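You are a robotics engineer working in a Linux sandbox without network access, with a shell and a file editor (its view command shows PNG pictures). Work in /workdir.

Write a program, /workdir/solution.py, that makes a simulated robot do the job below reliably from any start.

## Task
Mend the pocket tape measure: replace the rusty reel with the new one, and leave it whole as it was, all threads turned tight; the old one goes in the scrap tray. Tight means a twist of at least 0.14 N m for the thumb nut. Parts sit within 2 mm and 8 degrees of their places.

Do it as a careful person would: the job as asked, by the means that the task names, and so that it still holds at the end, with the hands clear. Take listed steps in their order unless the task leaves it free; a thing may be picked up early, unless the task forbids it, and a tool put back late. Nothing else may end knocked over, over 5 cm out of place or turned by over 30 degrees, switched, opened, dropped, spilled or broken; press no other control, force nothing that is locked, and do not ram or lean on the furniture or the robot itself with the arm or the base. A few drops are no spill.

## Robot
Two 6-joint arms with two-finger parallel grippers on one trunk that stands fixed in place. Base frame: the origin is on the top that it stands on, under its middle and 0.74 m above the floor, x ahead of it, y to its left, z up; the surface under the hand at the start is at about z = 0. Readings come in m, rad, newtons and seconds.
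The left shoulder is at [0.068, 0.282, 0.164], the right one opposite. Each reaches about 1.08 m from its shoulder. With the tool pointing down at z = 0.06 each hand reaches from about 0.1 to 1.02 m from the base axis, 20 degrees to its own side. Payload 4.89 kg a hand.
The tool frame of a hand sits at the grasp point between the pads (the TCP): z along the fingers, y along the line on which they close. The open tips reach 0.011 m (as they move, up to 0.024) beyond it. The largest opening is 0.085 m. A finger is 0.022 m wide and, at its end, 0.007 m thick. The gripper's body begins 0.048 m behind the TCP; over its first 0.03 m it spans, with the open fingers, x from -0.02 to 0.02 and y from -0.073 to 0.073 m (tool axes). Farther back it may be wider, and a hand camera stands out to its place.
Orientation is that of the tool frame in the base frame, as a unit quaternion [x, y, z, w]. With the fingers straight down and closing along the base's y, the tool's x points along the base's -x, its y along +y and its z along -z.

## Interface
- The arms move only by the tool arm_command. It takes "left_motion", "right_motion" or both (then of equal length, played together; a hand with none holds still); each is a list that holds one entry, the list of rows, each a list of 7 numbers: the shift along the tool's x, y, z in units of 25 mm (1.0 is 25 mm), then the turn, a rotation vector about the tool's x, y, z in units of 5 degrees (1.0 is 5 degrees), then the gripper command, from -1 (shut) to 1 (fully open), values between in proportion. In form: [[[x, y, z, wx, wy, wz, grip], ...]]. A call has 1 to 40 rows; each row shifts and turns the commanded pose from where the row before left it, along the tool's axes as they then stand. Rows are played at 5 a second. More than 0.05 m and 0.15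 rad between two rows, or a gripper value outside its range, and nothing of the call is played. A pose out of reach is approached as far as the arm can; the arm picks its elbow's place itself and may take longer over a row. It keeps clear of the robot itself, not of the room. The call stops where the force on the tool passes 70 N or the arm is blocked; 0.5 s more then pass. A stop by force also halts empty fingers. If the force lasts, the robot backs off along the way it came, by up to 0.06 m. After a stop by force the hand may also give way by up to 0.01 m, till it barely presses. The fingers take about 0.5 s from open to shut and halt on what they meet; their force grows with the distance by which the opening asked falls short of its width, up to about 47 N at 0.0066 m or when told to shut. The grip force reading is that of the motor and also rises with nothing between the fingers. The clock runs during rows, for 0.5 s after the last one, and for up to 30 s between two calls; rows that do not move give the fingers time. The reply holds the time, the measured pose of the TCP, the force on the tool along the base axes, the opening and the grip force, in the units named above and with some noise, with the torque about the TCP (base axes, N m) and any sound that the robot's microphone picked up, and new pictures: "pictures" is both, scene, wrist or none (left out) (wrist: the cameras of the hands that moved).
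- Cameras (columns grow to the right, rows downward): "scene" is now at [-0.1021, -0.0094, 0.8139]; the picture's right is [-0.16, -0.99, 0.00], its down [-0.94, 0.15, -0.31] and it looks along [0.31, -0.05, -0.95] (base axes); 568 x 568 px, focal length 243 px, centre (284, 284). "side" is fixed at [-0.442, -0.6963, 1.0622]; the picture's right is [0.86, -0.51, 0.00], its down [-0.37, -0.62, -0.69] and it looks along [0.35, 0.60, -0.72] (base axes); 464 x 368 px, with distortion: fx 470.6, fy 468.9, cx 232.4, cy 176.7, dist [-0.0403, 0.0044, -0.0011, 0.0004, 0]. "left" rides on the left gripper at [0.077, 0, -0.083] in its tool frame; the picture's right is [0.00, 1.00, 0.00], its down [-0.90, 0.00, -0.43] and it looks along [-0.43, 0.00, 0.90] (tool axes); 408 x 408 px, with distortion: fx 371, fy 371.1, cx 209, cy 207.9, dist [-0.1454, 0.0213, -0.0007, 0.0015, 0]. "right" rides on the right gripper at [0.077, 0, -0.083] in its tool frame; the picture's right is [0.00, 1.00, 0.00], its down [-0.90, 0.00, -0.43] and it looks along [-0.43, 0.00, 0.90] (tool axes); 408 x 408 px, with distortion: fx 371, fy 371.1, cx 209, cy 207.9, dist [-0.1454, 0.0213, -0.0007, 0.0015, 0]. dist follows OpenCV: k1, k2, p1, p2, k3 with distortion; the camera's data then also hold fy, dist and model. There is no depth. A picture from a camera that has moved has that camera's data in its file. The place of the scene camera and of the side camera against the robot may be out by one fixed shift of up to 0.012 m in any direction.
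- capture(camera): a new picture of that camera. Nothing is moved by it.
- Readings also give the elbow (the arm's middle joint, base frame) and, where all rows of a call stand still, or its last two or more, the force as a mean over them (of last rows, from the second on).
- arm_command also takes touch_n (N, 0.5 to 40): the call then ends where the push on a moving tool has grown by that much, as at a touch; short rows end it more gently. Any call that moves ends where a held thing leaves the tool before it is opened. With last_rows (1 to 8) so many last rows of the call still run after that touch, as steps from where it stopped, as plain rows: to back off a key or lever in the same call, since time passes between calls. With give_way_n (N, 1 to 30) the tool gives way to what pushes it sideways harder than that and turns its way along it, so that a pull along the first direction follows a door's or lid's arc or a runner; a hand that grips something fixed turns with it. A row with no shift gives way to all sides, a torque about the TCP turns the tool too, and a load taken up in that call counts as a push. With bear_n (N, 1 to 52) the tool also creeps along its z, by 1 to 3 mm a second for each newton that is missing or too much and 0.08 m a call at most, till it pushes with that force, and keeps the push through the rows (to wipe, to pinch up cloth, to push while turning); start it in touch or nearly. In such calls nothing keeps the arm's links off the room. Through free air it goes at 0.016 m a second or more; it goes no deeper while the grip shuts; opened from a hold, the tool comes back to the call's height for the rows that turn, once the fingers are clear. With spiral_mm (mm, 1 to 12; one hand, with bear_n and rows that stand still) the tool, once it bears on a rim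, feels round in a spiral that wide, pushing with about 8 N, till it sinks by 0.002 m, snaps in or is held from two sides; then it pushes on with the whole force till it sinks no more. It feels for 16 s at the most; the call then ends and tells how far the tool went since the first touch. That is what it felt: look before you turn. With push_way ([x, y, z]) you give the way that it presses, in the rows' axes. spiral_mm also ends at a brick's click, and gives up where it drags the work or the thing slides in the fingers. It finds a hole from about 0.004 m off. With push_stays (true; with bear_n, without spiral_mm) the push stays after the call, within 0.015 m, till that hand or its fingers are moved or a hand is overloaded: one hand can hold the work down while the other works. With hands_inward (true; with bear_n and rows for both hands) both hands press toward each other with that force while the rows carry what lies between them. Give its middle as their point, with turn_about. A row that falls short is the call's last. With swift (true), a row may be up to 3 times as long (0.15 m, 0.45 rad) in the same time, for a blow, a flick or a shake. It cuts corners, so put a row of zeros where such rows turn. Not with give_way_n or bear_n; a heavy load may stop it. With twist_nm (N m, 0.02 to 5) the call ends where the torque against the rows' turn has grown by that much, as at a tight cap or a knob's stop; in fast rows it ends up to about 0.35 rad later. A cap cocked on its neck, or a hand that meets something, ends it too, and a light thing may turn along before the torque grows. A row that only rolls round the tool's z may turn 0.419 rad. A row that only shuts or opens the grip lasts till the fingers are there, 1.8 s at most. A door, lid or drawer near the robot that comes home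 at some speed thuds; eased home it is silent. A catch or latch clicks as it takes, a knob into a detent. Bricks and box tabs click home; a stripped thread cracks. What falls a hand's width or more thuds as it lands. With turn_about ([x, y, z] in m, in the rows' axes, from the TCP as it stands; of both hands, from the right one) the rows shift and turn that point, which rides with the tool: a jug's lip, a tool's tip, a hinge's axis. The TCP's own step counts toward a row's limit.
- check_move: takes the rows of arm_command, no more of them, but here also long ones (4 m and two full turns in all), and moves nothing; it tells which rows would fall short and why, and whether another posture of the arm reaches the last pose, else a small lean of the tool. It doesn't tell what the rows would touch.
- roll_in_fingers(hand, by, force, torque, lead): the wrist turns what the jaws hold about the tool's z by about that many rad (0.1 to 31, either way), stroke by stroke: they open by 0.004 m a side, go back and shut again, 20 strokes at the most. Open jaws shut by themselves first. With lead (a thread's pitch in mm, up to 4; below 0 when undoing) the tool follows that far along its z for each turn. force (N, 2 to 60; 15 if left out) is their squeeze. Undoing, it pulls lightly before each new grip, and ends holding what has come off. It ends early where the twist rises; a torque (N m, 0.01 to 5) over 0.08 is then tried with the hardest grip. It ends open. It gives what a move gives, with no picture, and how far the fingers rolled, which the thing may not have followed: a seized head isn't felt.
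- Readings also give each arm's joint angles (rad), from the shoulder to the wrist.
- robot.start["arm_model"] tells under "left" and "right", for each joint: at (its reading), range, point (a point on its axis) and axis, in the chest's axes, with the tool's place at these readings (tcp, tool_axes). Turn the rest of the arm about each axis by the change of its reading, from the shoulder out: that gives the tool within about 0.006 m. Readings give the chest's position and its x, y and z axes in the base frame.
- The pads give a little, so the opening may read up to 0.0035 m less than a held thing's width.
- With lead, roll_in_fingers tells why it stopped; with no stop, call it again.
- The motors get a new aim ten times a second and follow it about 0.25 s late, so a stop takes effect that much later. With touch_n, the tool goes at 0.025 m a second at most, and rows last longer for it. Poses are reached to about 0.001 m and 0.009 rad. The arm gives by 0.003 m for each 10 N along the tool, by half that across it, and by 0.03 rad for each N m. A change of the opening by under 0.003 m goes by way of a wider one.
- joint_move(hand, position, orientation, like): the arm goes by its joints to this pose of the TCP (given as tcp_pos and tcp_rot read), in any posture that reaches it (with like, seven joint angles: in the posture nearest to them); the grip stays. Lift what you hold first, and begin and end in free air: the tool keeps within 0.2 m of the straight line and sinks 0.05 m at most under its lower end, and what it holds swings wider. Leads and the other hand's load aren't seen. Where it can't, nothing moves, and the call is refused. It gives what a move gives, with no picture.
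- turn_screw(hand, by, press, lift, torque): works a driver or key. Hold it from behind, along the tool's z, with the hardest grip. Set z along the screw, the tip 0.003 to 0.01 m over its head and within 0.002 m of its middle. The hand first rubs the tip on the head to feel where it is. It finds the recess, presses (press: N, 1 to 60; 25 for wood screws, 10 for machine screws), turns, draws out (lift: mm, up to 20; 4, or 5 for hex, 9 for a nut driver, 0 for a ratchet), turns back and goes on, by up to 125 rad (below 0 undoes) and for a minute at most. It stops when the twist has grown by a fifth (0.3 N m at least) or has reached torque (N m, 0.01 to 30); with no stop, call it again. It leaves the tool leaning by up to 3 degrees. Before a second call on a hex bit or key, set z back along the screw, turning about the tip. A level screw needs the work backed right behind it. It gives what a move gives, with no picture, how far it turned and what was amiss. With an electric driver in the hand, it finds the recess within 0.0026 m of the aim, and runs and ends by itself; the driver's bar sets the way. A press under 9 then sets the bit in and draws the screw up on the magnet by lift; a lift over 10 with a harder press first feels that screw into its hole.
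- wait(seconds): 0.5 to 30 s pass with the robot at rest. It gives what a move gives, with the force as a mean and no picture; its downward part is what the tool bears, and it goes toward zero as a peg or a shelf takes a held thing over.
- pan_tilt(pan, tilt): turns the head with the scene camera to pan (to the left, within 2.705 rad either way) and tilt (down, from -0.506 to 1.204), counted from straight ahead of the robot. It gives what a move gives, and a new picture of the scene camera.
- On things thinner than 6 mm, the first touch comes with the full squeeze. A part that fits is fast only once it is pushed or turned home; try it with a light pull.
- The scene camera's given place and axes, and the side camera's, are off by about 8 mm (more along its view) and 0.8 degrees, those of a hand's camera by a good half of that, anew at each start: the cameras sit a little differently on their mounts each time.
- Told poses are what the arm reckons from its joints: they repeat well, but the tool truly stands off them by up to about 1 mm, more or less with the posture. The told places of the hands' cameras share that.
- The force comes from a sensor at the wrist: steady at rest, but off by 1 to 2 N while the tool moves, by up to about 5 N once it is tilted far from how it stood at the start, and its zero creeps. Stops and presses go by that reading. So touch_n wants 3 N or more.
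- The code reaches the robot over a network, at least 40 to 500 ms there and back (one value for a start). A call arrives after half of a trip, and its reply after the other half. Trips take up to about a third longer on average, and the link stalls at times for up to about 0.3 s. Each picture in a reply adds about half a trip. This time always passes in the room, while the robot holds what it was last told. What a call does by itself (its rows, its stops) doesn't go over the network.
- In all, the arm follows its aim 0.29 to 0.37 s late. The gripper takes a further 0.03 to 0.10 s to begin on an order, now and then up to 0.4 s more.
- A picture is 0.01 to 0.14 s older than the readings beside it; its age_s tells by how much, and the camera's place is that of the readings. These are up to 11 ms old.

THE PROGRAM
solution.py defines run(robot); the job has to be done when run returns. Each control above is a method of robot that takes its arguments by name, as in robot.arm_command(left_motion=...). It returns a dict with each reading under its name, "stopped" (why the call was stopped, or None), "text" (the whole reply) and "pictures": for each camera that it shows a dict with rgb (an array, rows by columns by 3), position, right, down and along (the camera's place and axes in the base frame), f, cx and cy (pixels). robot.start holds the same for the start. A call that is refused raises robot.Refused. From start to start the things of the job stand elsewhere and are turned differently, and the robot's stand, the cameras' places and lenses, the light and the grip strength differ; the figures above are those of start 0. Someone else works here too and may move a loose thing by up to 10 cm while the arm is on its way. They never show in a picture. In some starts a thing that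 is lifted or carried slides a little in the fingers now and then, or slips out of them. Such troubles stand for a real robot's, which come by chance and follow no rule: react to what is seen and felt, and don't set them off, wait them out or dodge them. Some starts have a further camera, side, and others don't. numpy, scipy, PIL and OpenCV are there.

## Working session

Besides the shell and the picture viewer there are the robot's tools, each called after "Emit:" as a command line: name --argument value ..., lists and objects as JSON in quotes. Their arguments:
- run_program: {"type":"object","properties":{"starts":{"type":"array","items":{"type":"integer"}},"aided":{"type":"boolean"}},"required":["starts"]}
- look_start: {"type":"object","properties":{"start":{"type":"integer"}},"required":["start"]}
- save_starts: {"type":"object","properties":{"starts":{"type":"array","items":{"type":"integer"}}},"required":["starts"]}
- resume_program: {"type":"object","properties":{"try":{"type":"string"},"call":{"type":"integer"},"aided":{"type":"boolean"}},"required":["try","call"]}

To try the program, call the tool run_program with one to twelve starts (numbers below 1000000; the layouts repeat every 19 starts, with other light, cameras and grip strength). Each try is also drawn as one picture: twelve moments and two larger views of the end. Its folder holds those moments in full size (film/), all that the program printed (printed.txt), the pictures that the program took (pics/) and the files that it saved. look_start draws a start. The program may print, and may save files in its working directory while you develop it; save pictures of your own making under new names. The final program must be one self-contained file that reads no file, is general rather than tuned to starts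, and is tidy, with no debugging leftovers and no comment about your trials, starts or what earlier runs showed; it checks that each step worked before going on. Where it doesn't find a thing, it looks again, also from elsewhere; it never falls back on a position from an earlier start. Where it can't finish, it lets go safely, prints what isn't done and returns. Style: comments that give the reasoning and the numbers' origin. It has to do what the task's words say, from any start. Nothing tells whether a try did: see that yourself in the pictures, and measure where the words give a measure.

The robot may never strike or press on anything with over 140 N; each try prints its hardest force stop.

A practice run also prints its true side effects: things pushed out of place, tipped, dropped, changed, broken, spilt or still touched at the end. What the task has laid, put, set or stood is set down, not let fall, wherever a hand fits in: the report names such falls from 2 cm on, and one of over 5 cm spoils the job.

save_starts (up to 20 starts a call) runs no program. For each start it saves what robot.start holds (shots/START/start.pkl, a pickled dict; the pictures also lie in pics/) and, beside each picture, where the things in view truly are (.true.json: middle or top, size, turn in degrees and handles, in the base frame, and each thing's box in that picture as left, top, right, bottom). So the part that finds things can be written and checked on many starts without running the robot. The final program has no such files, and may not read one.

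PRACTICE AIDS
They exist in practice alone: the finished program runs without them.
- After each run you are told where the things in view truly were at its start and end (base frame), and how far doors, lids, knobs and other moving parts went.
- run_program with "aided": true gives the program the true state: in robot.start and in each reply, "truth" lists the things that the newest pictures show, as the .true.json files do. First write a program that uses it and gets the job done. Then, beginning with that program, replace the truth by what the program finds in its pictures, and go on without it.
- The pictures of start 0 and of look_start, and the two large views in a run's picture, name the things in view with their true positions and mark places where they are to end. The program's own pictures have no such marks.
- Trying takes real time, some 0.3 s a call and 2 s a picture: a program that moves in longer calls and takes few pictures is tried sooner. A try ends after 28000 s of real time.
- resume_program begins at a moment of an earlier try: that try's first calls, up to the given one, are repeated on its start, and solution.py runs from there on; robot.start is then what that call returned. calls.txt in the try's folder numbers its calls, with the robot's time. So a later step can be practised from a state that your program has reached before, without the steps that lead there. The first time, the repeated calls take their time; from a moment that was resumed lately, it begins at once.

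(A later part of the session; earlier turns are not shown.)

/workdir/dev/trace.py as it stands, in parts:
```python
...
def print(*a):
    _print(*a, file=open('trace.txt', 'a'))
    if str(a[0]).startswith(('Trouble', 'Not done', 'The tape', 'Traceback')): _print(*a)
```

```bash
cd /workdir && cat build.sh dev/trace.py dev/exp_drop.py dev/proxy.py dev/calls.py dev/off.py dev/edit.py; ls runs | tail -30
```

```text
#!/bin/bash
# ./build.sh [dev]: join the sources into solution.py
cd /workdir
cat src/a_head.py src/b_arm.py src/c_vision.py src/d_job.py > solution.py
[ "$1" = dev ] && cat dev/trace.py dev/proxy.py >> solution.py
python3 -c "import ast;ast.parse(open('solution.py').read());exec(open('solution.py').read())"

# ---- development tracing
np.set_printoptions(precision=1, suppress=True, linewidth=220)
TRUE = {'tape measure': 'tape measure case', 'cover': 'tape measure cover'}
def _tp(name):
    t = PROXY.truth.get(TRUE.get(name, name))
    if not t: return None
    y = rad(t['yaw']); off = {'reel': [.0078, -.0031], 'measure': [.0013, 0], 'cover': [.0013, 0]}.get(name.split()[-1], [0, 0])
    return np.r_[np.array(t['centre'][:2]) - spin(y)[:2, :2] @ off, t['foot_top_z'][0], y, rad(t['tilt'])]
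def _fm(p): return '(%.1f %.1f %.1f y%.1f)' % (*(np.array(p[:3]) * 1000), np.degrees(wrap(p[3])))
def _err(name, p):
    t = _tp(name)
    return '' if t is None or p is None else ' err' + _fm(p[:4] - t[:4]) + (' tilt%.0f' % np.degrees(t[4]) if t[4] else '')
def _say(*a): print('[%d #%d]' % (PROXY.clock, len(PROXY.log) - 1), *a)
LOOKS = {id(v): k for k, v in list(globals().items()) if isinstance(v, Look)}
_fits = []
def _wrap(cls, name, after, before=None):
    f = getattr(cls, name)
    def g(self, *a, **k):
        if before: before(self, *a, **k)
        r = f(self, *a, **k)
        if after: after(self, r, *a, **k)
        return r
    setattr(cls, name, g)
_fit = fit
def fit(views, look, place, *a, **k):
    r = _fit(views, look, place, *a, **k); _fits.append((LOOKS.get(id(look)), r)); return r
def _ag(look): return next(('%.2f' % r[1] for n, r in _fits[::-1] if n == LOOKS[id(look)]), '-')
_wrap(Bench, 'close_look', lambda s, r, p, t: (not _quiet or not r) and _say('see' if r else 'MISS', p.name, LOOKS[id(p.look)], _fm(p.place), _ag(p.look), _err(p.name, p.place)))
_wrap(Bench, 'locate_tray', lambda s, r: _say('tray', _fm(s.tray.place), _err('scrap tray', s.tray.place)))
_wrap(Bench, 'calibrate', lambda s, r, *a: r and _say('calib', s.hand.name, '%.3f' % s.hand.calibration, s.hand.camera_fix * 1000, '%.2f' % _fits[-1][1][1] if _fits else ''))
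_wrap(Bench, 'use', None, lambda s, h: h is not s.hand and _say('use', h.name))
_wrap(Job, 'begin', lambda s, r: _say('leaflet', s.hand.leaflet if s.hand.leaflet is None else _fm(np.insert(s.hand.leaflet, 2, 0)) + _err('pocket tape measure leaflet', np.insert(s.hand.leaflet, 2, 0)), [_err(p.name, p.place)[:16] if p.place is not None else None for p in (s.new, s.case, s.tray)]))
_wrap(Bench, 'take', lambda s, r, p, st: _say('take', p.name, 'w%.1f' % (s.hand.width * 1000), 'lean%.0f' % np.degrees(st[4]) if abs(st[4]) > .01 else '', _fm(s.held_at), '%.2f' % _fits[-1][1][1], _err(p.name, s.held_place())))
_wrap(Bench, 'view_past_load', lambda s, r, st: _say('held', r[1], _fm(s.held_at), '%.2f' % _fits[-1][1][1], 'fit', _err(s.held.name, _fits[-1][1][0])))
_wrap(Bench, 'let_go', None, lambda s: _say('let go', s.held.name, _fm(s.held_place()), 'F', s.hand.reading('wrist_force'), 'case', _ag(s.case.look), _err('tape measure', s.case.place)))
_wrap(Job, 'touch_nut', lambda s, r: _say('nut top %.1f' % (r * 1000)))
_st = []
def _rel():
    T = PROXY.truth
    return '%d' % ((T['thumb nut']['yaw'] - T['tape measure case']['yaw'] + 180) % 360 - 180) if 'thumb nut' in T and 'tape measure case' in T else '?'
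_wrap(Job, 'stroke', lambda s, r, w: _st.append('%d+%d:%s' % (*np.degrees(r), _rel())), lambda s, w: _quiet.append(1))
_wrap(Job, 'stroke', lambda s, r, w: _quiet.clear())
_wrap(Job, 'use_both_hands', None, lambda s, st: _say('stance', st.turner.name, 'toward %.0f bank %.0f room %.0f' % (*np.degrees([wrap(st.toward), st.pin[5]]), st.room * 1000)))
_wrap(Job, 'pin_case', lambda s, r, h, p: _say('pinned', (h.position - p[:3]) * 1000, h.reading('wrist_force'), 'turner', s.hand.reading('wrist_force')))
def _wr(s, r, y):
    out = []
    for n, kw, rep in PROXY.log[_n[0]:]:
        out.append(('w' if n == 'wait' else '') + '%d' % round(rep[s.hand.name + '_moment'][2] * 100) + ('/%.0f' % (rep[s.hand.name + '_width'] * 1000) if n != 'wait' else ''))
    _say('wrench', r, ' '.join(out), s.hand.reading('wrist_force'), s.hand.other.reading('wrist_force'))
_wrap(Job, 'tighten', _wr, lambda s, *a: _n.__setitem__(0, len(PROXY.log)))
_wrap(Job, 'loosen', _wr, lambda s, *a: _n.__setitem__(0, len(PROXY.log)))
def _lr(s, r, p):
    t = PROXY.truth.get(TRUE.get(p.name, p.name)) or {}
    _say('round' if r else 'ROUND MISS', p.name, LOOKS[id(p.look)], _fm(p.place), 'tilt %.0f' % np.degrees(np.linalg.norm(p.place[4:])), '%.2f' % _fits[-1][1][1], 'true', t.get('centre'), t.get('yaw'), t.get('tilt'))
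_wrap(Bench, 'look_round', _lr)
_wrap(Bench, 'askew_way', lambda s, r, h, p: _say('askew way', None if r[1] is None else (r[1][:3] * 1000, np.degrees(r[1][3:])), '%.2f' % r[0]))
_wrap(Job, 'put_back', None, lambda s: _say('rel', _rel()))
_quiet = []
_say0 = _say
def _say(*a):
    if _st: print('   strokes', ' '.join(_st)); _st.clear()
    _say0(*a)
_wrap(Job, 'make_safe', None, lambda s: (s.held or s.hand.opening == 0 or s.hand.state[2] < .07) and _say('make safe', s.hand.position * 1000, s.hand.reading('wrist_force'), 'w%.1f' % (s.hand.width * 1000), s.hand.readings['stopped']))
_wrap(Job, 'lower_to_seat', lambda s, r, st, o: _say('seated after %d calls, gap %.1f' % (len(PROXY.log) - _n[0], (s.hand.position[2] - st[2]) * 1000)), lambda s, *a: _n.__setitem__(0, len(PROXY.log)))
_n = [0]

_print = print
def print(*a):
    _print(*a, file=open('trace.txt', 'a'))
    if str(a[0]).startswith(('Trouble', 'Not done', 'The tape', 'Traceback')): _print(*a)

# ---- experiment: drop loads on purpose at awkward places
_rng = np.random.default_rng(int(abs(hash(os.getcwd())) % 100000) if (os := __import__('os')) else 0)
_path, _left, _plan, JOB = [], {}, {}, []
_wrap(Job, '__init__', lambda s, r, robot: JOB.append(s))
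_wrap(Hand, 'row', lambda s, r, *a, **k: _path.append(s.aim.copy()))
_hrun = Hand.run
def _near(job, p, kind, r):
    if kind == 'case': return distance(p, job.case.place) < r
    if kind == 'any': return _rng.random() < 0.15
    for n in ('scrap tray', 'refill tray'):
        t = PROXY.truth.get(n)
        if t:
            q = abs((np.r_[p[:2], 0] - np.r_[t['centre'][:2], 0]) @ spin(rad(t['yaw'])))[:2].max()
            if abs(q - 0.065) < r: return True
    return False
def _drun(self, rows, **o):
    path = _path[-len(rows):] if rows else []; del _path[:]
    job = JOB[0]; part = job.held
    if part and self.opening == 0 and not o and len(rows) > 2 and _left.setdefault(part.name, 1 if part is job.case else 2) > 0 and job.fallen is None:
        if part.name not in _plan:
            kind = 'any' if part is job.case else _rng.choice(['case', 'rim']) if part.grip is REEL_GRIP else 'case'
            _plan[part.name] = (kind, _rng.uniform(0.008, 0.05) if kind == 'case' else 0.014)
        kind, r = _plan[part.name]
        ks = [k for k, p in enumerate(path) if p[2] + job.held_at[2] > 0.035 and _near(job, p, kind, r) and (kind != 'case' or distance(p, job.case.place) > 0.004)]
        if not ks and kind == 'case' and distance(path[0], path[-1]) > 0.02 and distance(path[-1], job.case.place) < 0.003: ks = [-9]
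        if ks and _rng.random() < 0.7:
            _left[part.name] -= 1; del _plan[part.name]
            k = int(_rng.choice(ks))
            if k == -9:
                rows = [list(np.array(rows[0]) * ([(distance(self.position, job.case.place) - r) / np.linalg.norm(np.array(rows[0][:3]) * .025)] * 3 + [0, 0, 0, 1]))]
            else: rows = rows[:k + 1]
            g = 2 * (self.width + 0.014) / FULL_OPENING - 1
            _hrun(self, rows + [[0] * 6 + [-1]] * int(_rng.integers(0, 2)) + [[0] * 6 + [g]] * 3)
            self.aim, self.aim_axes = self.position, self.axes
            _hrun(self, self.still(4)); _say('DROP', part.name, kind, '%.0f' % (distance(self.position, job.case.place) * 1000), 'w%.1f' % (self.width * 1000))
            return 'dropped'
    return _hrun(self, rows, **o)
Hand.run = _drun
import pickle, time, traceback
class Proxy:
    """Development only: records every call and reply."""
    def __init__(s, robot):
        s._r = robot; s.start = robot.start; s.Refused = robot.Refused; s.log = [('start', {}, robot.start)]; s.truth = {}; s.clock = 0
        s._take(robot.start)
        if 'arm_model' not in s.start: s.start = dict(s.start, arm_model={'left': {'point': [[0.06, 0.42, 0]]}, 'right': {'point': [[0.06, -0.42, 0]]}})
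        s.start.setdefault('pictures', {})
    def _take(s, rep):
        s.clock = rep.get('clock', s.clock)
        for t in rep.get('truth') or []:
            if 'centre' in t: s.truth[t['name']] = t
    def __getattr__(s, name):
        def f(**kw):
            rep = getattr(s._r, name)(**kw); s.log.append((name, kw, rep)); s._take(rep); return rep
        return f
    def save(s): pickle.dump(s.log, open('log.pkl', 'wb'))
_run = run
def run(robot):
    global PROXY
    PROXY = Proxy(robot)
    try: _run(PROXY)
    except BaseException: traceback.print_exc(); print(traceback.format_exc())
    finally: PROXY.save()
import pickle,sys,numpy as np
from scipy.spatial.transform import Rotation as R
np.set_printoptions(precision=1,suppress=True,linewidth=240)
run,a,b=sys.argv[1],int(sys.argv[2]),int(sys.argv[3]); names=sys.argv[4:]
log=pickle.load(open(f'/workdir/runs/{run}/log.pkl','rb'))
for i,(n,kw,rep) in enumerate(log):
    if not a<=i<=b: continue
    h='left' if 'left_motion' in kw or kw.get('camera')=='left' else 'right'
    o={k:v for k,v in kw.items() if 'motion' not in k}
    rows=kw.get(h+'_motion',[[]])[0]
    s=f"#{i} {rep.get('clock',0):.1f} {n[:3]} {h[0]} {len(rows)} {o}"
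    if h+'_tcp_pos' in rep:
        M=R.from_quat(rep[h+'_tcp_rot']).as_matrix()
        s+=f" p{np.array(rep[h+'_tcp_pos'])*1000} y{np.degrees(np.arctan2(M[1,0],M[0,0])):.1f} t{np.degrees(M[:2,2])} F{np.array(rep[h+'_wrist_force'])} M{np.array(rep[h+'_moment'])*1000} w{rep[h+'_width']*1000:.1f} {str(rep.get('stopped'))[:50]}"
    for t in rep.get('truth') or []:
        if 'centre' in t and any(x in t['name'] for x in names): s+=f"\n      {t['name']} {np.array(t['centre'])*1000} {np.array(t['foot_top_z'])*1000} y{t['yaw']} t{t['tilt']}"
    print(s)
"""Offline harness: rebuild Views from logs."""
import pickle,types,sys,time,glob
src=''.join(open(f'/workdir/src/{f}').read() for f in ('a_head.py','b_arm.py','c_vision.py'))
exec(src)
sys.path.insert(0,'/workdir/dev'); from mont import montage
np.set_printoptions(precision=1,suppress=True,linewidth=220)
def fakehand(name): return types.SimpleNamespace(name=name,camera_fix=np.zeros(6))
def mkview(h,rd,pic):
    h.position=np.array(rd[h.name+'_tcp_pos']); h.axes=Rotation.from_quat(rd[h.name+'_tcp_rot']).as_matrix(); h.width=rd[h.name+'_width']
    return View(h,pic)
def captures(run):
    """(index, hand name, readings, picture, truth)"""
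    rd={}; out=[]; T={}
    for i,(name,kw,rep) in enumerate(pickle.load(open(f'/workdir/runs/{run}/log.pkl','rb'))):
        rd.update(rep)
        T=dict(T,**{t['name']:t for t in rep.get('truth') or [] if 'centre' in t})
        if name=='capture' and kw['camera'] in('left','right'): out.append((i,kw['camera'],dict(rd),rep['pictures'][kw['camera']],T))
    return out
def tplace(T,name):
    t=T[name]; y=rad(t['yaw']); off={'reel':[.0078,-.0031],'nut':[0,0],'case':[.0013,0],'cover':[.0013,0]}.get(name.split()[-1],[0,0])
    return np.r_[np.array(t['centre'][:2])-spin(y)[:2,:2]@off,t['foot_top_z'][0],y,0,0]
def fm(p): return '(%.1f %.1f %.1f y%.1f t%.1f %.1f)'%(*(p[:3]*1000),*np.degrees([wrap(p[3]),p[4],p[5]]))
def draw(v,look,place,k=3,half=90):
    im=cv2.resize(v.picture['rgb'][...,::-1],None,fx=k,fy=k,interpolation=cv2.INTER_CUBIC)
    pts,found,ac,w=match_edges(v,look,place,v.hand.camera_fix,2); u=v.project(to_base(pts,place))
    for a,b,ww in zip(u,found,w):
        ok=np.linalg.norm(a-b)<.9 and ww>.3
        cv2.circle(im,tuple(((a+.5)*k).astype(int).tolist()),1,(0,255,0) if ok else (0,0,255),-1)
    c=(np.clip(v.project(place[:3]+look.top*UP),half,408-half)*k).astype(int)
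    return im[c[1]-half*k:c[1]+half*k,c[0]-half*k:c[0]+half*k].copy()
def sub(path, old, new):
    path='/workdir/'+path; s=open(path).read(); assert s.count(old)==1, (s.count(old), old)
    open(path,'w').write(s.replace(old,new))
A,B,C,D=('src/a_head.py','src/b_arm.py','src/c_vision.py','src/d_job.py')
024_start1
024_start11
024_start14
024_start2
024_start4
024_start9
025_start19
025_start22
025_start23
025_start26
025_start28
025_start30
025_start31
025_start32
025_start33
025_start34
025_start35
025_start36
026_start19
026_start22
026_start23
026_start26
026_start28
026_start30
026_start31
026_start32
026_start33
026_start34
026_start35
026_start36
```

```bash
cd /workdir && tail -32 runs/026_start19/trace.txt | cut -c1-230; echo ------; tail -45 runs/026_start26/trace.txt | cut -c1-230
```

```text
[375 #211] use left
[410 #226] calib left 0.073 [ -2.3  -2.4   2.2  -2.5  13.4 -25.9] 0.78
[412 #228] see tape measure RUSTY_IN_CASE (90.0 -114.8 0.0 y121.9) 0.83  err(0.4 0.4 0.0 y1.9)
[419 #232] take rusty reel w43.9  (0.9 -0.5 -33.8 y51.1) 0.92  err(0.8 0.9 0.0 y6.3)
[426 #235] DROP rusty reel case 48 w0.0
Trouble: the left hand lost its load
[426 #235] make safe [  63.3 -154.9   74.3] [ 0.3 -0.1  0.4] w0.0 None
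[442 #245] round rusty reel RUSTY_REEL (68.7 -151.5 7.8 y124.0) tilt 19 1.00 true [0.066, -0.146, 0.018] 116.0 20
[442 #245] askew way (array([  63.7, -161. ,   39.8]), array([ 58.8, -18.5,   1.1])) 0.19
Trouble: the fingers did not get down to the rusty reel
[468 #256] round rusty reel RUSTY_REEL (68.8 -151.6 7.7 y123.4) tilt 18 1.00 true [0.066, -0.146, 0.018] 116.0 20
[468 #256] askew way (array([  63.7, -161. ,   39.8]), array([119.7,  -9.9, -15.5])) 0.01
Trouble: the left hand lost its load
[493 #262] make safe [-51.5  97.   74. ] [0.3 0.  0.1] w0.0 None
[506 #272] ROUND MISS rusty reel RUSTY_REEL (-51.5 97.0 40.2 y168.6) tilt 0 1.00 true [-0.89, 0.83, -0.731] 40.0 180
[517 #280] ROUND MISS rusty reel RUSTY_REEL (-51.5 97.0 40.2 y168.6) tilt 0 1.00 true [-0.89, 0.83, -0.731] 40.0 180
[539 #293] use right
Trouble: the rusty reel was not found
[592 #315] ROUND MISS rusty reel RUSTY_REEL (-51.5 97.0 40.2 y168.6) tilt 0 1.00 true [-0.89, 0.83, -0.731] 40.0 180
[610 #325] ROUND MISS rusty reel RUSTY_REEL (-51.5 97.0 40.2 y168.6) tilt 0 1.00 true [-0.89, 0.83, -0.731] 40.0 180
[636 #338] use left
Trouble: the rusty reel was not found
[687 #360] ROUND MISS rusty reel RUSTY_REEL (-51.5 97.0 40.2 y168.6) tilt 0 1.00 true [-0.89, 0.83, -0.731] 40.0 180
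[698 #368] ROUND MISS rusty reel RUSTY_REEL (-51.5 97.0 40.2 y168.6) tilt 0 1.00 true [-0.89, 0.83, -0.731] 40.0 180
[722 #381] use right
Trouble: the rusty reel was not found
[774 #403] ROUND MISS rusty reel RUSTY_REEL (-51.5 97.0 40.2 y168.6) tilt 0 1.00 true [-0.89, 0.83, -0.731] 40.0 180
[793 #413] ROUND MISS rusty reel RUSTY_REEL (-51.5 97.0 40.2 y168.6) tilt 0 1.00 true [-0.89, 0.83, -0.731] 40.0 180
Trouble: the right hand did not arrive (None)
Trouble: the right hand did not arrive (None)
Trouble: the right hand did not arrive (None)
Not done: the rusty reel is not in the scrap tray; the new reel is not in; the tape measure is not screwed shut; the nut is not tight; the tape measure may not lie as it lay
------
[763 #346] see tape measure CLOSED_CASE (46.2 125.9 0.0 y-48.5) 0.95  err(0.0 -0.1 0.0 y1.5)
[765 #348] see thumb nut NUT (19.4 157.7 0.0 y0.0) 0.85  err(-0.6 0.7 0.0 y82.0)
Trouble: the fingers did not get down to the thumb nut
[770 #350] make safe [ 19.5 158.1  48.2] [-0.1 -0.5  1.1] w34.3 stopped in row 9 (left hand): the force on the tool changed by as much as was asked; the commanded pose now lies on the row's line, as far along as the tool got
[773 #353] see tape measure CLOSED_CASE (46.2 125.7 0.0 y-48.7) 0.98  err(0.0 -0.3 0.0 y1.3)
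[776 #355] see thumb nut NUT (19.4 157.4 0.0 y0.0) 0.84  err(-0.6 0.4 0.0 y82.0)
Trouble: the fingers did not get down to the thumb nut
[783 #357] make safe [ 18.8 157.   48.6] [-0.6 -0.2  2. ] w34.3 stopped in row 9 (left hand): the force on the tool changed by as much as was asked; the commanded pose now lies on the row's line, as far along as the tool got
[786 #360] see tape measure CLOSED_CASE (46.1 125.8 0.0 y-49.5) 0.99  err(-0.1 -0.2 0.0 y0.5)
[788 #362] see thumb nut FALLEN_NUT (18.8 157.0 0.0 y0.0) 0.85  err(-1.2 0.0 0.0 y82.0)
Trouble: the fingers did not get down to the thumb nut
[794 #364] make safe [ 18.9 157.1  48.5] [-0.4  0.4  1.3] w34.3 stopped in row 9 (left hand): the force on the tool changed by as much as was asked; the commanded pose now lies on the row's line, as far along as the tool got
[797 #367] see tape measure CLOSED_CASE (46.1 125.7 0.0 y-48.8) 0.99  err(-0.0 -0.3 0.0 y1.2)
[799 #369] see thumb nut NUT (18.8 156.8 0.0 y0.0) 0.72  err(-1.2 -0.2 0.0 y82.0)
[809 #373] take thumb nut w18.4  (0.9 0.0 -28.6 y-130.2) 0.78  err(-0.3 0.3 0.0 y71.9)
[817 #376] DROP thumb nut case 6 w0.0
Trouble: the left hand lost its load
[817 #376] make safe [ 45.4 119.3  67.8] [-0.4 -0.1 -0.3] w0.0 None
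[821 #380] see tape measure CLOSED_CASE (31.2 115.5 0.0 y-49.7) 0.91  err(-1.0 -0.5 0.0 y0.3)
[855 #396] round thumb nut FALLEN_NUT (-11.6 219.9 -3.9 y0.0) tilt 56 0.45 true [0.029, 0.105, 0.035] -83.0 29
[855 #396] askew way None -inf
[855 #396] use right
Trouble: the left hand has no room to take the thumb nut
[895 #411] calib right 0.034 [ -2.9  -3.6  -4.3  -1.7 -14.2  -2.5] 0.98
[899 #413] see tape measure CLOSED_CASE (32.1 116.6 0.0 y-50.2) 1.00  err(-0.1 0.6 0.0 y-0.2)
[934 #429] ROUND MISS thumb nut FALLEN_NUT (-21.5 268.4 5.1 y0.0) tilt 52 0.22 true [0.029, 0.105, 0.035] -83.0 29
[968 #445] ROUND MISS thumb nut FALLEN_NUT (-28.2 255.2 34.2 y0.0) tilt 104 0.26 true [0.029, 0.105, 0.035] -83.0 29
Trouble: the right hand did not arrive (None)
[1018 #466] see tape measure CLOSED_CASE (31.7 116.6 0.0 y-50.2) 1.00  err(-0.4 0.7 0.0 y-0.2)
[1021 #468] see tape measure CLOSED_CASE (31.7 116.6 0.0 y-50.2) 1.00  err(-0.5 0.6 0.0 y-0.2)
[1021 #468] use left
[1041 #473] see tape measure CLOSED_CASE (31.5 115.8 0.0 y-50.0) 0.90  err(-0.6 -0.2 0.0 y-0.0)
[1052 #481] MISS thumb nut FALLEN_NUT (-161.1 137.9 0.0 y0.0) 0.24  err(-190.1 32.9 -24.0 y83.0) tilt29
[1064 #489] MISS thumb nut FALLEN_NUT (-127.1 126.9 0.0 y0.0) 0.16  err(-156.1 21.9 -24.0 y83.0) tilt29
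Trouble: the left hand did not arrive (None)
[1082 #500] see tape measure CLOSED_CASE (31.4 115.7 0.0 y-49.7) 0.91  err(-0.8 -0.3 0.0 y0.3)
Trouble: the left hand did not arrive (None)
Trouble: the left hand did not arrive (None)
Trouble: the left hand did not arrive (None)
Trouble: the left hand did not arrive (None)
Trouble: the left hand did not arrive (None)
Trouble: the left hand did not arrive (None)
Trouble: the left hand did not arrive (None)
Trouble: the left hand did not arrive (None)
Not done: the tape measure is not screwed shut; the nut is not tight; the tape measure may not lie as it lay
```

```bash
cd /workdir && tail -50 runs/026_start30/trace.txt | cut -c1-200; echo ------; tail -30 runs/026_start34/trace.txt | cut -c1-200
```

```text
[940 #533] see tape measure CLOSED_CASE (202.0 127.3 0.0 y100.6) 1.00  err(-0.3 -0.5 0.0 y-0.4)
[942 #535] see thumb nut NUT (230.4 35.0 0.0 y0.0) 0.96  err(-0.6 0.0 0.0 y-28.0) tilt180
[948 #539] take thumb nut w19.1  (-0.6 0.2 -28.1 y-15.3) 0.98  err(-0.9 -0.5 -0.0 y-29.0) tilt180
Trouble: the right hand lost its load
[951 #541] make safe [216.   49.8  68.5] [ 0.6 -0.2 -0.1] w0.0 stopped in row 3 (right hand): the held thing left the tool; the commanded pose is now the measured one
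[954 #545] see tape measure CLOSED_CASE (201.8 127.5 0.0 y100.8) 1.00  err(-0.5 -0.3 0.0 y-0.2)
[978 #561] ROUND MISS thumb nut NUT (403.5 34.4 32.0 y-14.8) tilt 0 0.09 true [0.216, 0.051, 0.006] 59.0 180
[1003 #577] ROUND MISS thumb nut NUT (401.9 26.9 36.0 y-22.6) tilt 0 0.09 true [0.216, 0.051, 0.006] 59.0 180
[1034 #595] ROUND MISS thumb nut NUT (215.8 49.8 -0.9 y0.0) tilt 3 0.81 true [0.216, 0.051, 0.006] 59.0 180
[1066 #613] ROUND MISS thumb nut NUT (-68.5 200.9 36.0 y-84.7) tilt 0 0.35 true [0.216, 0.051, 0.006] 59.0 180
[1106 #638] ROUND MISS thumb nut NUT (404.1 33.8 32.0 y-17.2) tilt 0 0.35 true [0.216, 0.051, 0.006] 59.0 180
[1130 #654] ROUND MISS thumb nut NUT (331.9 -112.1 8.0 y86.3) tilt 0 0.35 true [0.216, 0.051, 0.006] 59.0 180
[1130 #654] use left
[1180 #681] round thumb nut NUT_ON_SIDE (524.7 -289.6 0.0 y13.5) tilt 0 0.35 true [0.216, 0.051, 0.006] 59.0 180
[1180 #681] askew way None -inf
[1180 #681] use right
Trouble: the left hand has no room to take the thumb nut
[1201 #686] see tape measure CLOSED_CASE (202.3 127.5 0.0 y100.5) 0.99  err(0.1 -0.2 0.0 y-0.5)
[1218 #702] ROUND MISS thumb nut NUT_ON_SIDE (527.4 -324.5 36.0 y59.4) tilt 0 0.99 true [0.216, 0.051, 0.006] 59.0 180
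[1237 #718] ROUND MISS thumb nut NUT_ON_SIDE (527.5 -324.2 36.0 y68.1) tilt 0 0.99 true [0.216, 0.051, 0.006] 59.0 180
[1272 #741] ROUND MISS thumb nut NUT_ON_SIDE (462.3 -236.4 28.0 y29.1) tilt 0 0.99 true [0.216, 0.051, 0.006] 59.0 180
[1297 #759] ROUND MISS thumb nut NUT_ON_SIDE (431.8 -326.5 28.0 y-26.2) tilt 0 0.99 true [0.216, 0.051, 0.006] 59.0 180
[1338 #784] ROUND MISS thumb nut NUT_ON_SIDE (396.8 34.7 36.0 y-15.3) tilt 0 0.99 true [0.216, 0.051, 0.006] 59.0 180
[1363 #800] ROUND MISS thumb nut NUT_ON_SIDE (331.9 -111.5 8.0 y85.4) tilt 0 0.99 true [0.216, 0.051, 0.006] 59.0 180
[1363 #800] use left
[1413 #827] ROUND MISS thumb nut NUT_ON_SIDE (525.3 -289.8 0.0 y11.2) tilt 0 0.99 true [0.216, 0.051, 0.006] 59.0 180
[1440 #843] ROUND MISS thumb nut NUT_ON_SIDE (216.5 51.4 -0.8 y0.0) tilt 3 0.94 true [0.216, 0.051, 0.006] 59.0 180
Trouble: the thumb nut was not found
[1443 #845] see tape measure CLOSED_CASE (202.6 127.7 0.0 y101.2) 0.92  err(0.4 -0.1 0.0 y0.2)
[1451 #853] round thumb nut NUT_ON_SIDE (523.3 -287.2 4.0 y9.5) tilt 0 0.92 true [0.216, 0.051, 0.006] 59.0 180
[1451 #853] askew way None -inf
[1451 #853] use right
Trouble: the left hand has no room to take the thumb nut
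[1472 #858] see tape measure CLOSED_CASE (202.2 127.6 0.0 y100.6) 0.98  err(-0.0 -0.1 0.0 y-0.4)
[1490 #874] ROUND MISS thumb nut NUT_ON_SIDE (528.0 -324.9 36.0 y45.2) tilt 0 0.98 true [0.216, 0.051, 0.006] 59.0 180
[1509 #890] ROUND MISS thumb nut NUT_ON_SIDE (528.2 -324.8 36.0 y62.5) tilt 0 0.98 true [0.216, 0.051, 0.006] 59.0 180
[1541 #911] ROUND MISS thumb nut NUT_ON_SIDE (548.5 -280.2 0.0 y53.0) tilt 0 0.98 true [0.216, 0.051, 0.006] 59.0 180
[1567 #929] ROUND MISS thumb nut NUT_ON_SIDE (434.4 -303.6 36.0 y-41.6) tilt 0 0.98 true [0.216, 0.051, 0.006] 59.0 180
[1610 #954] ROUND MISS thumb nut NUT_ON_SIDE (227.3 54.2 28.0 y3.1) tilt 0 0.98 true [0.216, 0.051, 0.006] 59.0 180
[1635 #970] ROUND MISS thumb nut NUT_ON_SIDE (331.7 -112.3 8.0 y88.2) tilt 0 0.98 true [0.216, 0.051, 0.006] 59.0 180
[1635 #970] use left
[1686 #997] ROUND MISS thumb nut NUT_ON_SIDE (528.3 -286.5 0.0 y-85.6) tilt 0 0.98 true [0.216, 0.051, 0.006] 59.0 180
[1713 #1013] ROUND MISS thumb nut NUT_ON_SIDE (216.4 51.2 -1.1 y0.0) tilt 2 0.90 true [0.216, 0.051, 0.006] 59.0 180
Trouble: the thumb nut was not found
[1716 #1015] see tape measure CLOSED_CASE (202.4 127.8 0.0 y101.2) 0.92  err(0.2 0.1 0.0 y0.2)
[1724 #1023] round thumb nut NUT_ON_SIDE (522.3 -287.2 0.0 y8.0) tilt 0 0.92 true [0.216, 0.051, 0.006] 59.0 180
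[1724 #1023] askew way None -inf
[1724 #1023] use right
Trouble: the left hand has no room to take the thumb nut
Not done: the tape measure is not screwed shut; the nut is not tight; the tape measure may not lie as it lay
------
[498 #269] ROUND MISS cover COVER (209.6 110.5 1.8 y-97.1) tilt 1 0.21 true [0.209, 0.108, 0.02] -99.0 29
[517 #279] ROUND MISS cover COVER (214.3 111.8 8.4 y-94.4) tilt 4 0.19 true [0.209, 0.108, 0.02] -99.0 29
[536 #290] use left
[589 #313] ROUND MISS cover COVER (213.8 107.6 19.7 y-114.1) tilt 5 0.21 true [0.209, 0.108, 0.02] -99.0 29
Trouble: the cover was not found
[603 #321] ROUND MISS cover COVER (214.0 111.2 13.4 y-88.3) tilt 5 0.20 true [0.209, 0.108, 0.02] -99.0 29
[616 #329] ROUND MISS cover COVER (213.8 110.9 13.9 y-86.1) tilt 10 0.19 true [0.209, 0.108, 0.02] -99.0 29
[635 #339] ROUND MISS cover COVER (214.3 107.2 19.1 y-112.4) tilt 6 0.19 true [0.209, 0.108, 0.02] -99.0 29
[653 #350] use right
[704 #372] ROUND MISS cover COVER (214.2 111.2 9.0 y-92.4) tilt 0 0.18 true [0.209, 0.108, 0.02] -99.0 29
Trouble: the cover was not found
[718 #380] ROUND MISS cover COVER (209.2 110.3 1.4 y-97.0) tilt 1 0.20 true [0.209, 0.108, 0.02] -99.0 29
[730 #388] ROUND MISS cover COVER (209.4 110.6 1.2 y-96.9) tilt 1 0.23 true [0.209, 0.108, 0.02] -99.0 29
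[749 #398] ROUND MISS cover COVER (214.6 111.8 8.3 y-93.1) tilt 3 0.20 true [0.209, 0.108, 0.02] -99.0 29
[769 #409] use left
[819 #431] ROUND MISS cover COVER (214.6 110.0 17.4 y-95.2) tilt 2 0.20 true [0.209, 0.108, 0.02] -99.0 29
Trouble: the cover was not found
[832 #439] ROUND MISS cover COVER (213.8 111.2 13.2 y-88.6) tilt 5 0.20 true [0.209, 0.108, 0.02] -99.0 29
[844 #447] ROUND MISS cover COVER (213.8 111.2 13.3 y-88.7) tilt 5 0.19 true [0.209, 0.108, 0.02] -99.0 29
[863 #457] ROUND MISS cover COVER (214.8 110.0 17.4 y-95.5) tilt 1 0.20 true [0.209, 0.108, 0.02] -99.0 29
[881 #468] use right
[932 #490] ROUND MISS cover COVER (214.4 111.9 8.4 y-94.0) tilt 4 0.19 true [0.209, 0.108, 0.02] -99.0 29
Trouble: the cover was not found
[945 #498] ROUND MISS cover COVER (209.7 110.7 1.4 y-96.9) tilt 1 0.22 true [0.209, 0.108, 0.02] -99.0 29
[957 #506] ROUND MISS cover COVER (209.5 110.6 1.4 y-96.9) tilt 0 0.20 true [0.209, 0.108, 0.02] -99.0 29
[976 #516] ROUND MISS cover COVER (214.5 111.7 8.4 y-93.7) tilt 3 0.20 true [0.209, 0.108, 0.02] -99.0 29
[995 #527] use left
[1046 #549] ROUND MISS cover COVER (214.1 107.5 19.6 y-112.0) tilt 4 0.20 true [0.209, 0.108, 0.02] -99.0 29
Trouble: the cover was not found
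Not done: the rusty reel is not in the scrap tray; the new reel is not in; the tape measure is not screwed shut; the nut is not tight; the tape measure may not lie as it lay
```

```bash
cd /workdir && for d in runs/02[0-5]_* runs/01[5-9]_*; do [ -f $d/trace.txt ] && grep -H -B2 -A2 -E "lost its load|slipped out|slid in" $d/trace.txt | grep -v DROP | sed 's/runs\///; s/\/trace.txt//' | cut -c1-175; done 2>/dev/null | grep -E "take|make safe|see|round" | head -90
```

```text
025_start26-[347 #164] take new reel w44.9  (0.5 -0.4 -34.8 y-129.5) 0.58  err(-0.4 -0.1 0.0 y0.0)
025_start26-[354 #167] make safe [46.9 76.1 78.9] [ 0.5 -0.5 -1.2] w43.9 None
025_start26-[359 #168] make safe [  95.1 -123.1   87.7] [-0.3 -0.6 -0.2] w0.0 stopped in row 13 (left hand): the held thing left the tool; the commanded pose is now the measur
025_start26-[364 #171] see tape measure EMPTY_CASE (49.2 126.4 0.0 y-41.5) 0.84  err(-0.8 0.5 0.0 y-0.5)
025_start30-[446 #269] see new reel NEW_REEL (171.3 340.7 0.0 y50.1) 0.83  err(-0.2 -1.5 0.0 y1.1)
025_start30-[455 #273] take new reel w44.7 lean15 (-5.2 -0.4 -34.7 y76.0) 0.61  err(0.9 -1.2 0.0 y-2.9)
025_start30-[460 #275] make safe [270.6 303.8  74.9] [ 1.1 -0.6 -0.6] w0.0 stopped in row 8 (right hand): the held thing left the tool; the commanded pose is now the measured 
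025_start30-[463 #279] see tape measure EMPTY_CASE (186.7 112.9 0.0 y-11.5) 0.88  err(-1.0 -1.4 0.0 y-0.5)
025_start33-[263 #135] see tape measure RUSTY_IN_CASE (220.6 132.7 0.0 y-68.9) 0.76  err(-2.0 -0.6 0.0 y0.1)
025_start33-[271 #139] take rusty reel w44.4  (0.6 -0.5 -34.2 y49.8) 0.89  err(-2.0 -0.7 0.0 y2.7)
025_start33-[277 #141] make safe [172.6 -99.8  78.4] [ 0.7 -0.1  0.5] w0.0 stopped in row 13 (right hand): the held thing left the tool; the commanded pose is now the measured
025_start33-[281 #144] see tape measure EMPTY_CASE (220.2 133.5 0.0 y-70.1) 0.75  err(-1.4 0.3 0.0 y-1.1)
025_start33-[439 #235] see thumb nut NUT (153.9 63.9 0.0 y0.0) 0.52  err(-1.1 -1.1 0.0 y134.0)
025_start33-[446 #239] take thumb nut w18.7  (-0.9 -0.5 -28.1 y104.9) 0.44  err(-1.6 -0.1 0.0 y131.0)
025_start33-[451 #241] make safe [209.2 145.   98.8] [-0.5 -0.5 -0.8] w0.0 stopped in row 8 (right hand): the held thing left the tool; the commanded pose is now the measured 
025_start33-[455 #244] see tape measure CLOSED_CASE (220.6 133.7 0.0 y-69.3) 0.99  err(-0.9 -0.6 0.0 y-0.3)
025_start34-[319 #189] see thumb nut NUT (149.1 25.4 0.0 y0.0) 0.59  err(0.1 -0.6 0.0 y143.0)
025_start34-[325 #193] take thumb nut w18.4  (-0.2 0.7 -28.0 y119.9) 0.50  err(1.0 -0.7 0.0 y143.0)
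025_start34-[327 #194] make safe [149.3  25.4  63.3] [-0.4  0.1 -0.7] w0.0 stopped in row 7 (right hand): the held thing left the tool; the commanded pose is now the measured 
025_start34-[331 #198] see tape measure CLOSED_CASE (231.6 98.0 0.0 y-56.2) 0.96  err(1.4 0.9 0.0 y-0.2)
025_start34-[339 #204] take thumb nut w18.4  (-0.2 0.6 -27.9 y119.9) 0.54  err(0.5 -0.5 0.0 y143.0)
025_start34-[344 #207] make safe [255.4 141.7  98.4] [-1.1 -0.7 -0.4] w18.4 None
025_start36-[408 #234] take new reel w44.8  (2.0 -0.4 -33.8 y49.2) 0.83  err(-0.8 -0.7 0.0 y-0.1)
025_start36-[417 #237] make safe [138.3 -39.8  76.4] [ 0.   0.3 -1. ] w44.8 None
018_start1-[281 #136] take new reel w45.2  (2.2 1.0 -34.7 y65.9) 0.63  err(0.7 1.6 0.0 y0.2)
018_start1-[289 #139] make safe [154.4 137.4  78.1] [ 0.4  0.7 -1. ] w45.2 None
018_start13-[68 #30] see tape measure CLOSED_CASE (5.5 108.1 0.0 y-37.9) 0.94  err(-0.5 0.3 0.0 y1.1)
018_start13-[73 #34] take tape measure w18.3  (0.1 -0.1 -53.1 y-64.4) 0.88  err(-0.6 0.1 0.0 y1.6)
018_start13-[75 #35] make safe [  5.  108.1  92.8] [ 0.1  0.  -1.1] w0.0 stopped in row 7 (left hand): the held thing left the tool; the commanded pose is now the measured one
018_start13-[78 #38] see tape measure CLOSED_CASE (6.1 110.2 0.0 y-29.7) 0.92  err(-0.8 -0.4 0.0 y0.3)
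018_start13-[432 #211] take cover w57.3  (-0.3 0.2 -24.5 y49.8) 1.00  err(-0.9 0.1 0.0 y-0.1)
018_start13-[438 #214] make safe [-59.  106.3  76. ] [ 0.7  0.6 -0.6] w57.3 None
018_start17-[320 #164] take cover w58.5  (0.5 0.1 -25.1 y50.0) 0.29  err(0.5 1.8 4.0 y-13.8)
018_start17-[325 #167] make safe [140.5 -80.9  76.4] [ 0.9 -0.6  0. ] w58.5 None
018_start17-[533 #263] take cover w58.5  (0.3 0.5 -25.1 y50.0) 0.30  err(-1.4 0.9 4.0 y-13.4)
018_start17-[537 #266] make safe [147.  -87.7  75.9] [1.2 0.2 0.2] w58.5 None
018_start17-[558 #281] take cover w58.5  (-0.2 -0.1 -25.3 y49.8) 0.28  err(0.6 2.2 4.0 y-12.9)
018_start17-[563 #284] make safe [142.3 -82.1  76.8] [ 1.   0.4 -0.4] w58.5 None
018_start17-[652 #329] take cover w58.5  (2.7 0.9 -24.8 y63.8) 0.31  err(1.0 2.1 4.0 y-0.4)
018_start17-[657 #332] make safe [133.1 -78.7  75.7] [1.3 0.3 0. ] w58.5 None
018_start18-[333 #171] take cover w58.4  (0.8 0.7 -25.3 y62.5) 0.32  err(-1.4 -2.3 4.0 y-0.2)
018_start18-[338 #174] make safe [281.7 171.7  76.2] [-0.1  0.6  0.4] w58.4 None
018_start2-[275 #140] take new reel w45.1  (0.0 0.0 -34.1 y35.2) 0.74  err(0.2 0.3 0.0 y-0.0)
018_start2-[284 #143] make safe [ 148.6 -124.    77.3] [ 0.6  0.  -0.3] w45.1 None
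018_start2-[291 #146] make safe [ 290.1 -279.4   74.9] [-0.1  0.   0.4] w0.0 stopped in row 4 (right hand): the held thing left the tool; the commanded pose is now the measure
018_start2-[295 #150] see tape measure EMPTY_CASE (166.6 -76.8 0.0 y105.4) 0.86  err(-0.8 0.4 0.0 y0.4)
018_start7-[275 #131] take new reel w44.8  (1.0 0.4 -33.9 y51.0) 0.74  err(-0.8 -0.4 -0.0 y-0.4)
018_start7-[283 #134] make safe [  0.7 112.4  76.3] [ 0.6 -0.2 -0.4] w44.8 None
```

```bash
cd /workdir && python3 dev/calls.py 026_start19 413 425 | cut -c1-220; python3 - <<'E'
import pickle
log=pickle.load(open('/workdir/runs/026_start19/log.pkl','rb'))
for i in (414,415,416,417,418,419,420,421):
    if i<len(log): print(i, log[i][2]['text'][:900],'\n')
E
```

```text
#413 0.0 cap r 0 {'camera': 'right'}
#414 797.0 arm r 12 {} p[ 58.9  11.4 209.4] y-37.9 t[0.1 0.3] F[0.1 1.5 0.2] M[-220.   30.  -20.] w74.4 None
#415 0.0 cap r 0 {'camera': 'right'}
#416 803.8 arm r 28 {} p[-156.1    3.8  208.9] y-138.2 t[0.1 0. ] F[ 0.3  1.4 -0.1] M[-200.   50.  -30.] w74.4 None
#417 0.0 cap r 0 {'camera': 'right'}
#418 805.6 arm r 16 {} p[-152.3   -0.2  207. ] y-139.6 t[ 0.1 -0.1] F[0.  1.7 0.3] M[-250.  -10.  -10.] w85.2 None
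#419 806.5 arm r 15 {} p[-152.3   -0.2  207. ] y-139.6 t[ 0.1 -0.1] F[0.1 1.8 0.2] M[-270.   10.  -10.] w85.2 None
#420 807.5 arm r 15 {} p[-152.3   -0.2  207.1] y-139.6 t[ 0.1 -0.1] F[0.  1.8 0.2] M[-260.    0.  -10.] w85.2 None
#421 810.4 arm r 40 {} p[-151.9   -1.5  207. ] y-138.7 t[ 0.1 -0.1] F[ 0.4  2.2 -0.4] M[-330.   80.    0.] w74.4 None
#422 811.3 arm r 23 {} p[-151.9   -1.5  207. ] y-138.7 t[ 0.1 -0.1] F[0.3 1.8 0. ] M[-270.   60.  -10.] w74.4 None
#423 813.4 arm r 38 {} p[-151.9   -1.5  207. ] y-138.7 t[ 0.1 -0.1] F[0.1 2.  0. ] M[-310.   30.  -10.] w74.4 None
#424 815.4 arm r 38 {} p[-151.9   -1.5  207. ] y-138.7 t[ 0.1 -0.1] F[ 0.4  2.  -0.1] M[-300.   70.    0.] w74.4 None
#425 816.4 arm r 16 {} p[-151.9   -1.5  207. ] y-138.7 t[ 0.1 -0.1] F[0.3 2.  0.1] M[-300.   60.  -10.] w74.4 None
414 clock: 797.0
left_tcp_pos: [-0.1148, 0.8356, 0.4975]
left_tcp_rot: [0.906, -0.423, 0.001, 0.0]
left_wrist_force: [-0.1, -0.2, 0.1]
left_moment: [0.01, 0.0, -0.01]
left_width: 0.0852
left_grasp_force: 0.1
left_joint angles: [-2.271, -0.072, 0.0, 1.244, 1.171, 1.571, -0.003]
left_elbow: [0.085, 0.4011, 0.588]
right_tcp_pos: [0.0589, 0.0114, 0.2094]
right_tcp_rot: [0.946, -0.325, 0.0, -0.003]
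right_wrist_force: [0.1, 1.5, 0.2]
right_moment: [-0.22, 0.03, -0.02]
right_width: 0.0744
right_grasp_force: 0.1
right_joint angles: [1.257, -0.141, 0.0, 2.061, 1.925, 1.571, -1.223]
right_elbow: [0.035, -0.4752, 0.5849]
right joints allow a turn about the tool's z of: [2.094, -1.745]
chest position: [-0.0, 0.0003, 0.164]
chest axes: [[1.0, 0.0, 0.0], [0.0, 1.0, 0.0], [0.0, 0.0, 1.0]] 

415 taken 

416 clock: 803.8
left_tcp_pos: [-0.1148, 0.8356, 0.4976]
left_tcp_rot: [0.906, -0.423, 0.001, 0.0]
left_wrist_force: [-0.2, 0.3, 0.3]
left_moment: [-0.05, -0.03, 0.0]
left_width: 0.0852
left_grasp_force: 0.0
left_joint angles: [-2.271, -0.072, 0.0, 1.244, 1.171, 1.571, -0.003]
left_elbow: [0.085, 0.4011, 0.588]
right_tcp_pos: [-0.1561, 0.0038, 0.2089]
right_tcp_rot: [-0.357, 0.934, 0.0, 0.001]
right_wrist_force: [0.3, 1.4, -0.1]
right_moment: [-0.2, 0.05, -0.03]
right_width: 0.0744
right_grasp_force: 0.2
right_joint angles: [1.758, -0.024, 0.0, 1.955, 1.93, 1.573, 1.026]
right_elbow: [0.0552, -0.4311, 0.5892]
right joints allow a turn about the tool's z of: [1.92, -1.92]
chest position: [-0.0, 0.0003, 0.164]
chest axes: [[1.0, 0.0, 0.0], [0.0, 1.0, 0.0], [0.0, 0.0, 1.0]] 

417 taken 

418 clock: 805.6
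left_tcp_pos: [-0.1148, 0.8357, 0.4976]
left_tcp_rot: [0.906, -0.423, 0.001, 0.0]
left_wrist_force: [-0.1, -0.4, 0.0]
left_moment: [0.04, -0.02, 0.0]
left_width: 0.0852
left_grasp_force: 0.1
left_joint angles: [-2.271, -0.072, 0.0, 1.244, 1.171, 1.571, -0.003]
left_elbow: [0.085, 0.4011, 0.588]
right_tcp_pos: [-0.1523, -0.0002, 0.207]
right_tcp_rot: [-0.345, 0.938, -0.001, 0.001]
right_wrist_force: [0.0, 1.7, 0.3]
right_moment: [-0.25, -0.01, -0.01]
right_width: 0.0852
right_grasp_force: 0.0
right_joint angles: [1.752, -0.035, 0.0, 1.97, 1.936, 1.573, 1.045]
right_elbow: [0.0561, -0.4359, 0.589]
right hand out of reach, approached as far as the arm can: row 1 (row 1: the arm would meet the robot's body; short by 0.022 m and 0.087 rad)
right joints allow a turn about the tool's z of: [1.92, -2.094]
chest position: [-0.0, 0.0003, 0.164]
chest axes: [[1.0, 0.0, 0.0], [0.0, 1.0, 

419 clock: 806.5
left_tcp_pos: [-0.1148, 0.8357, 0.4976]
left_tcp_rot: [0.906, -0.423, 0.001, 0.0]
left_wrist_force: [0.0, -0.1, 0.2]
left_moment: [0.0, 0.01, 0.01]
left_width: 0.0852
left_grasp_force: 0.1
left_joint angles: [-2.271, -0.072, 0.0, 1.244, 1.171, 1.571, -0.003]
left_elbow: [0.085, 0.4011, 0.588]
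right_tcp_pos: [-0.1523, -0.0002, 0.207]
right_tcp_rot: [-0.345, 0.938, -0.001, 0.001]
right_wrist_force: [0.1, 1.8, 0.2]
right_moment: [-0.27, 0.01, -0.01]
right_width: 0.0852
right_grasp_force: 0.1
right_joint angles: [1.752, -0.035, 0.0, 1.97, 1.936, 1.573, 1.045]
right_elbow: [0.0561, -0.4359, 0.589]
right hand out of reach, approached as far as the arm can: row 1 (row 1: the arm would meet the robot's body; short by 0.032 m and 0.14 rad)
right joints allow a turn about the tool's z of: [1.92, -2.094]
chest position: [-0.0, 0.0003, 0.164]
chest axes: [[1.0, 0.0, 0.0], [0.0, 1.0, 0.0 

420 clock: 807.5
left_tcp_pos: [-0.1148, 0.8357, 0.4976]
left_tcp_rot: [0.906, -0.423, 0.001, 0.0]
left_wrist_force: [-0.1, -0.3, 0.3]
left_moment: [0.03, -0.01, 0.0]
left_width: 0.0852
left_grasp_force: 0.1
left_joint angles: [-2.271, -0.072, 0.0, 1.244, 1.171, 1.571, -0.003]
left_elbow: [0.085, 0.4011, 0.588]
right_tcp_pos: [-0.1523, -0.0002, 0.2071]
right_tcp_rot: [-0.345, 0.938, -0.001, 0.001]
right_wrist_force: [0.0, 1.8, 0.2]
right_moment: [-0.26, 0.0, -0.01]
right_width: 0.0852
right_grasp_force: 0.1
right_joint angles: [1.752, -0.035, 0.0, 1.97, 1.936, 1.573, 1.045]
right_elbow: [0.0561, -0.4359, 0.589]
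right hand out of reach, approached as far as the arm can: row 1 (row 1: the arm would meet the robot's body; short by 0.032 m and 0.14 rad)
right joints allow a turn about the tool's z of: [1.92, -2.094]
chest position: [-0.0, 0.0003, 0.164]
chest axes: [[1.0, 0.0, 0.0], [0.0, 1.0, 0 

421 clock: 810.4
left_tcp_pos: [-0.1148, 0.8356, 0.4976]
left_tcp_rot: [0.906, -0.423, 0.001, 0.0]
left_wrist_force: [0.0, -0.1, 0.2]
left_moment: [-0.01, 0.0, 0.01]
left_width: 0.0852
left_grasp_force: 0.0
left_joint angles: [-2.271, -0.072, 0.0, 1.244, 1.171, 1.571, -0.003]
left_elbow: [0.085, 0.4011, 0.588]
right_tcp_pos: [-0.1519, -0.0015, 0.207]
right_tcp_rot: [-0.353, 0.936, -0.001, 0.001]
right_wrist_force: [0.4, 2.2, -0.4]
right_moment: [-0.33, 0.08, 0.0]
right_width: 0.0744
right_grasp_force: 0.0
right_joint angles: [1.751, -0.038, 0.0, 1.974, 1.936, 1.573, 1.03]
right_elbow: [0.056, -0.438, 0.5889]
right hand out of reach, approached as far as the arm can: row 1 (row 1: the arm would meet the robot's body; short by 0.012 m and 0.105 rad)
right joints allow a turn about the tool's z of: [0.0, -2.094]
chest position: [-0.0, 0.0003, 0.164]
chest axes: [[1.0, 0.0, 0.0], [0.0, 1.0, 0.0] 
```

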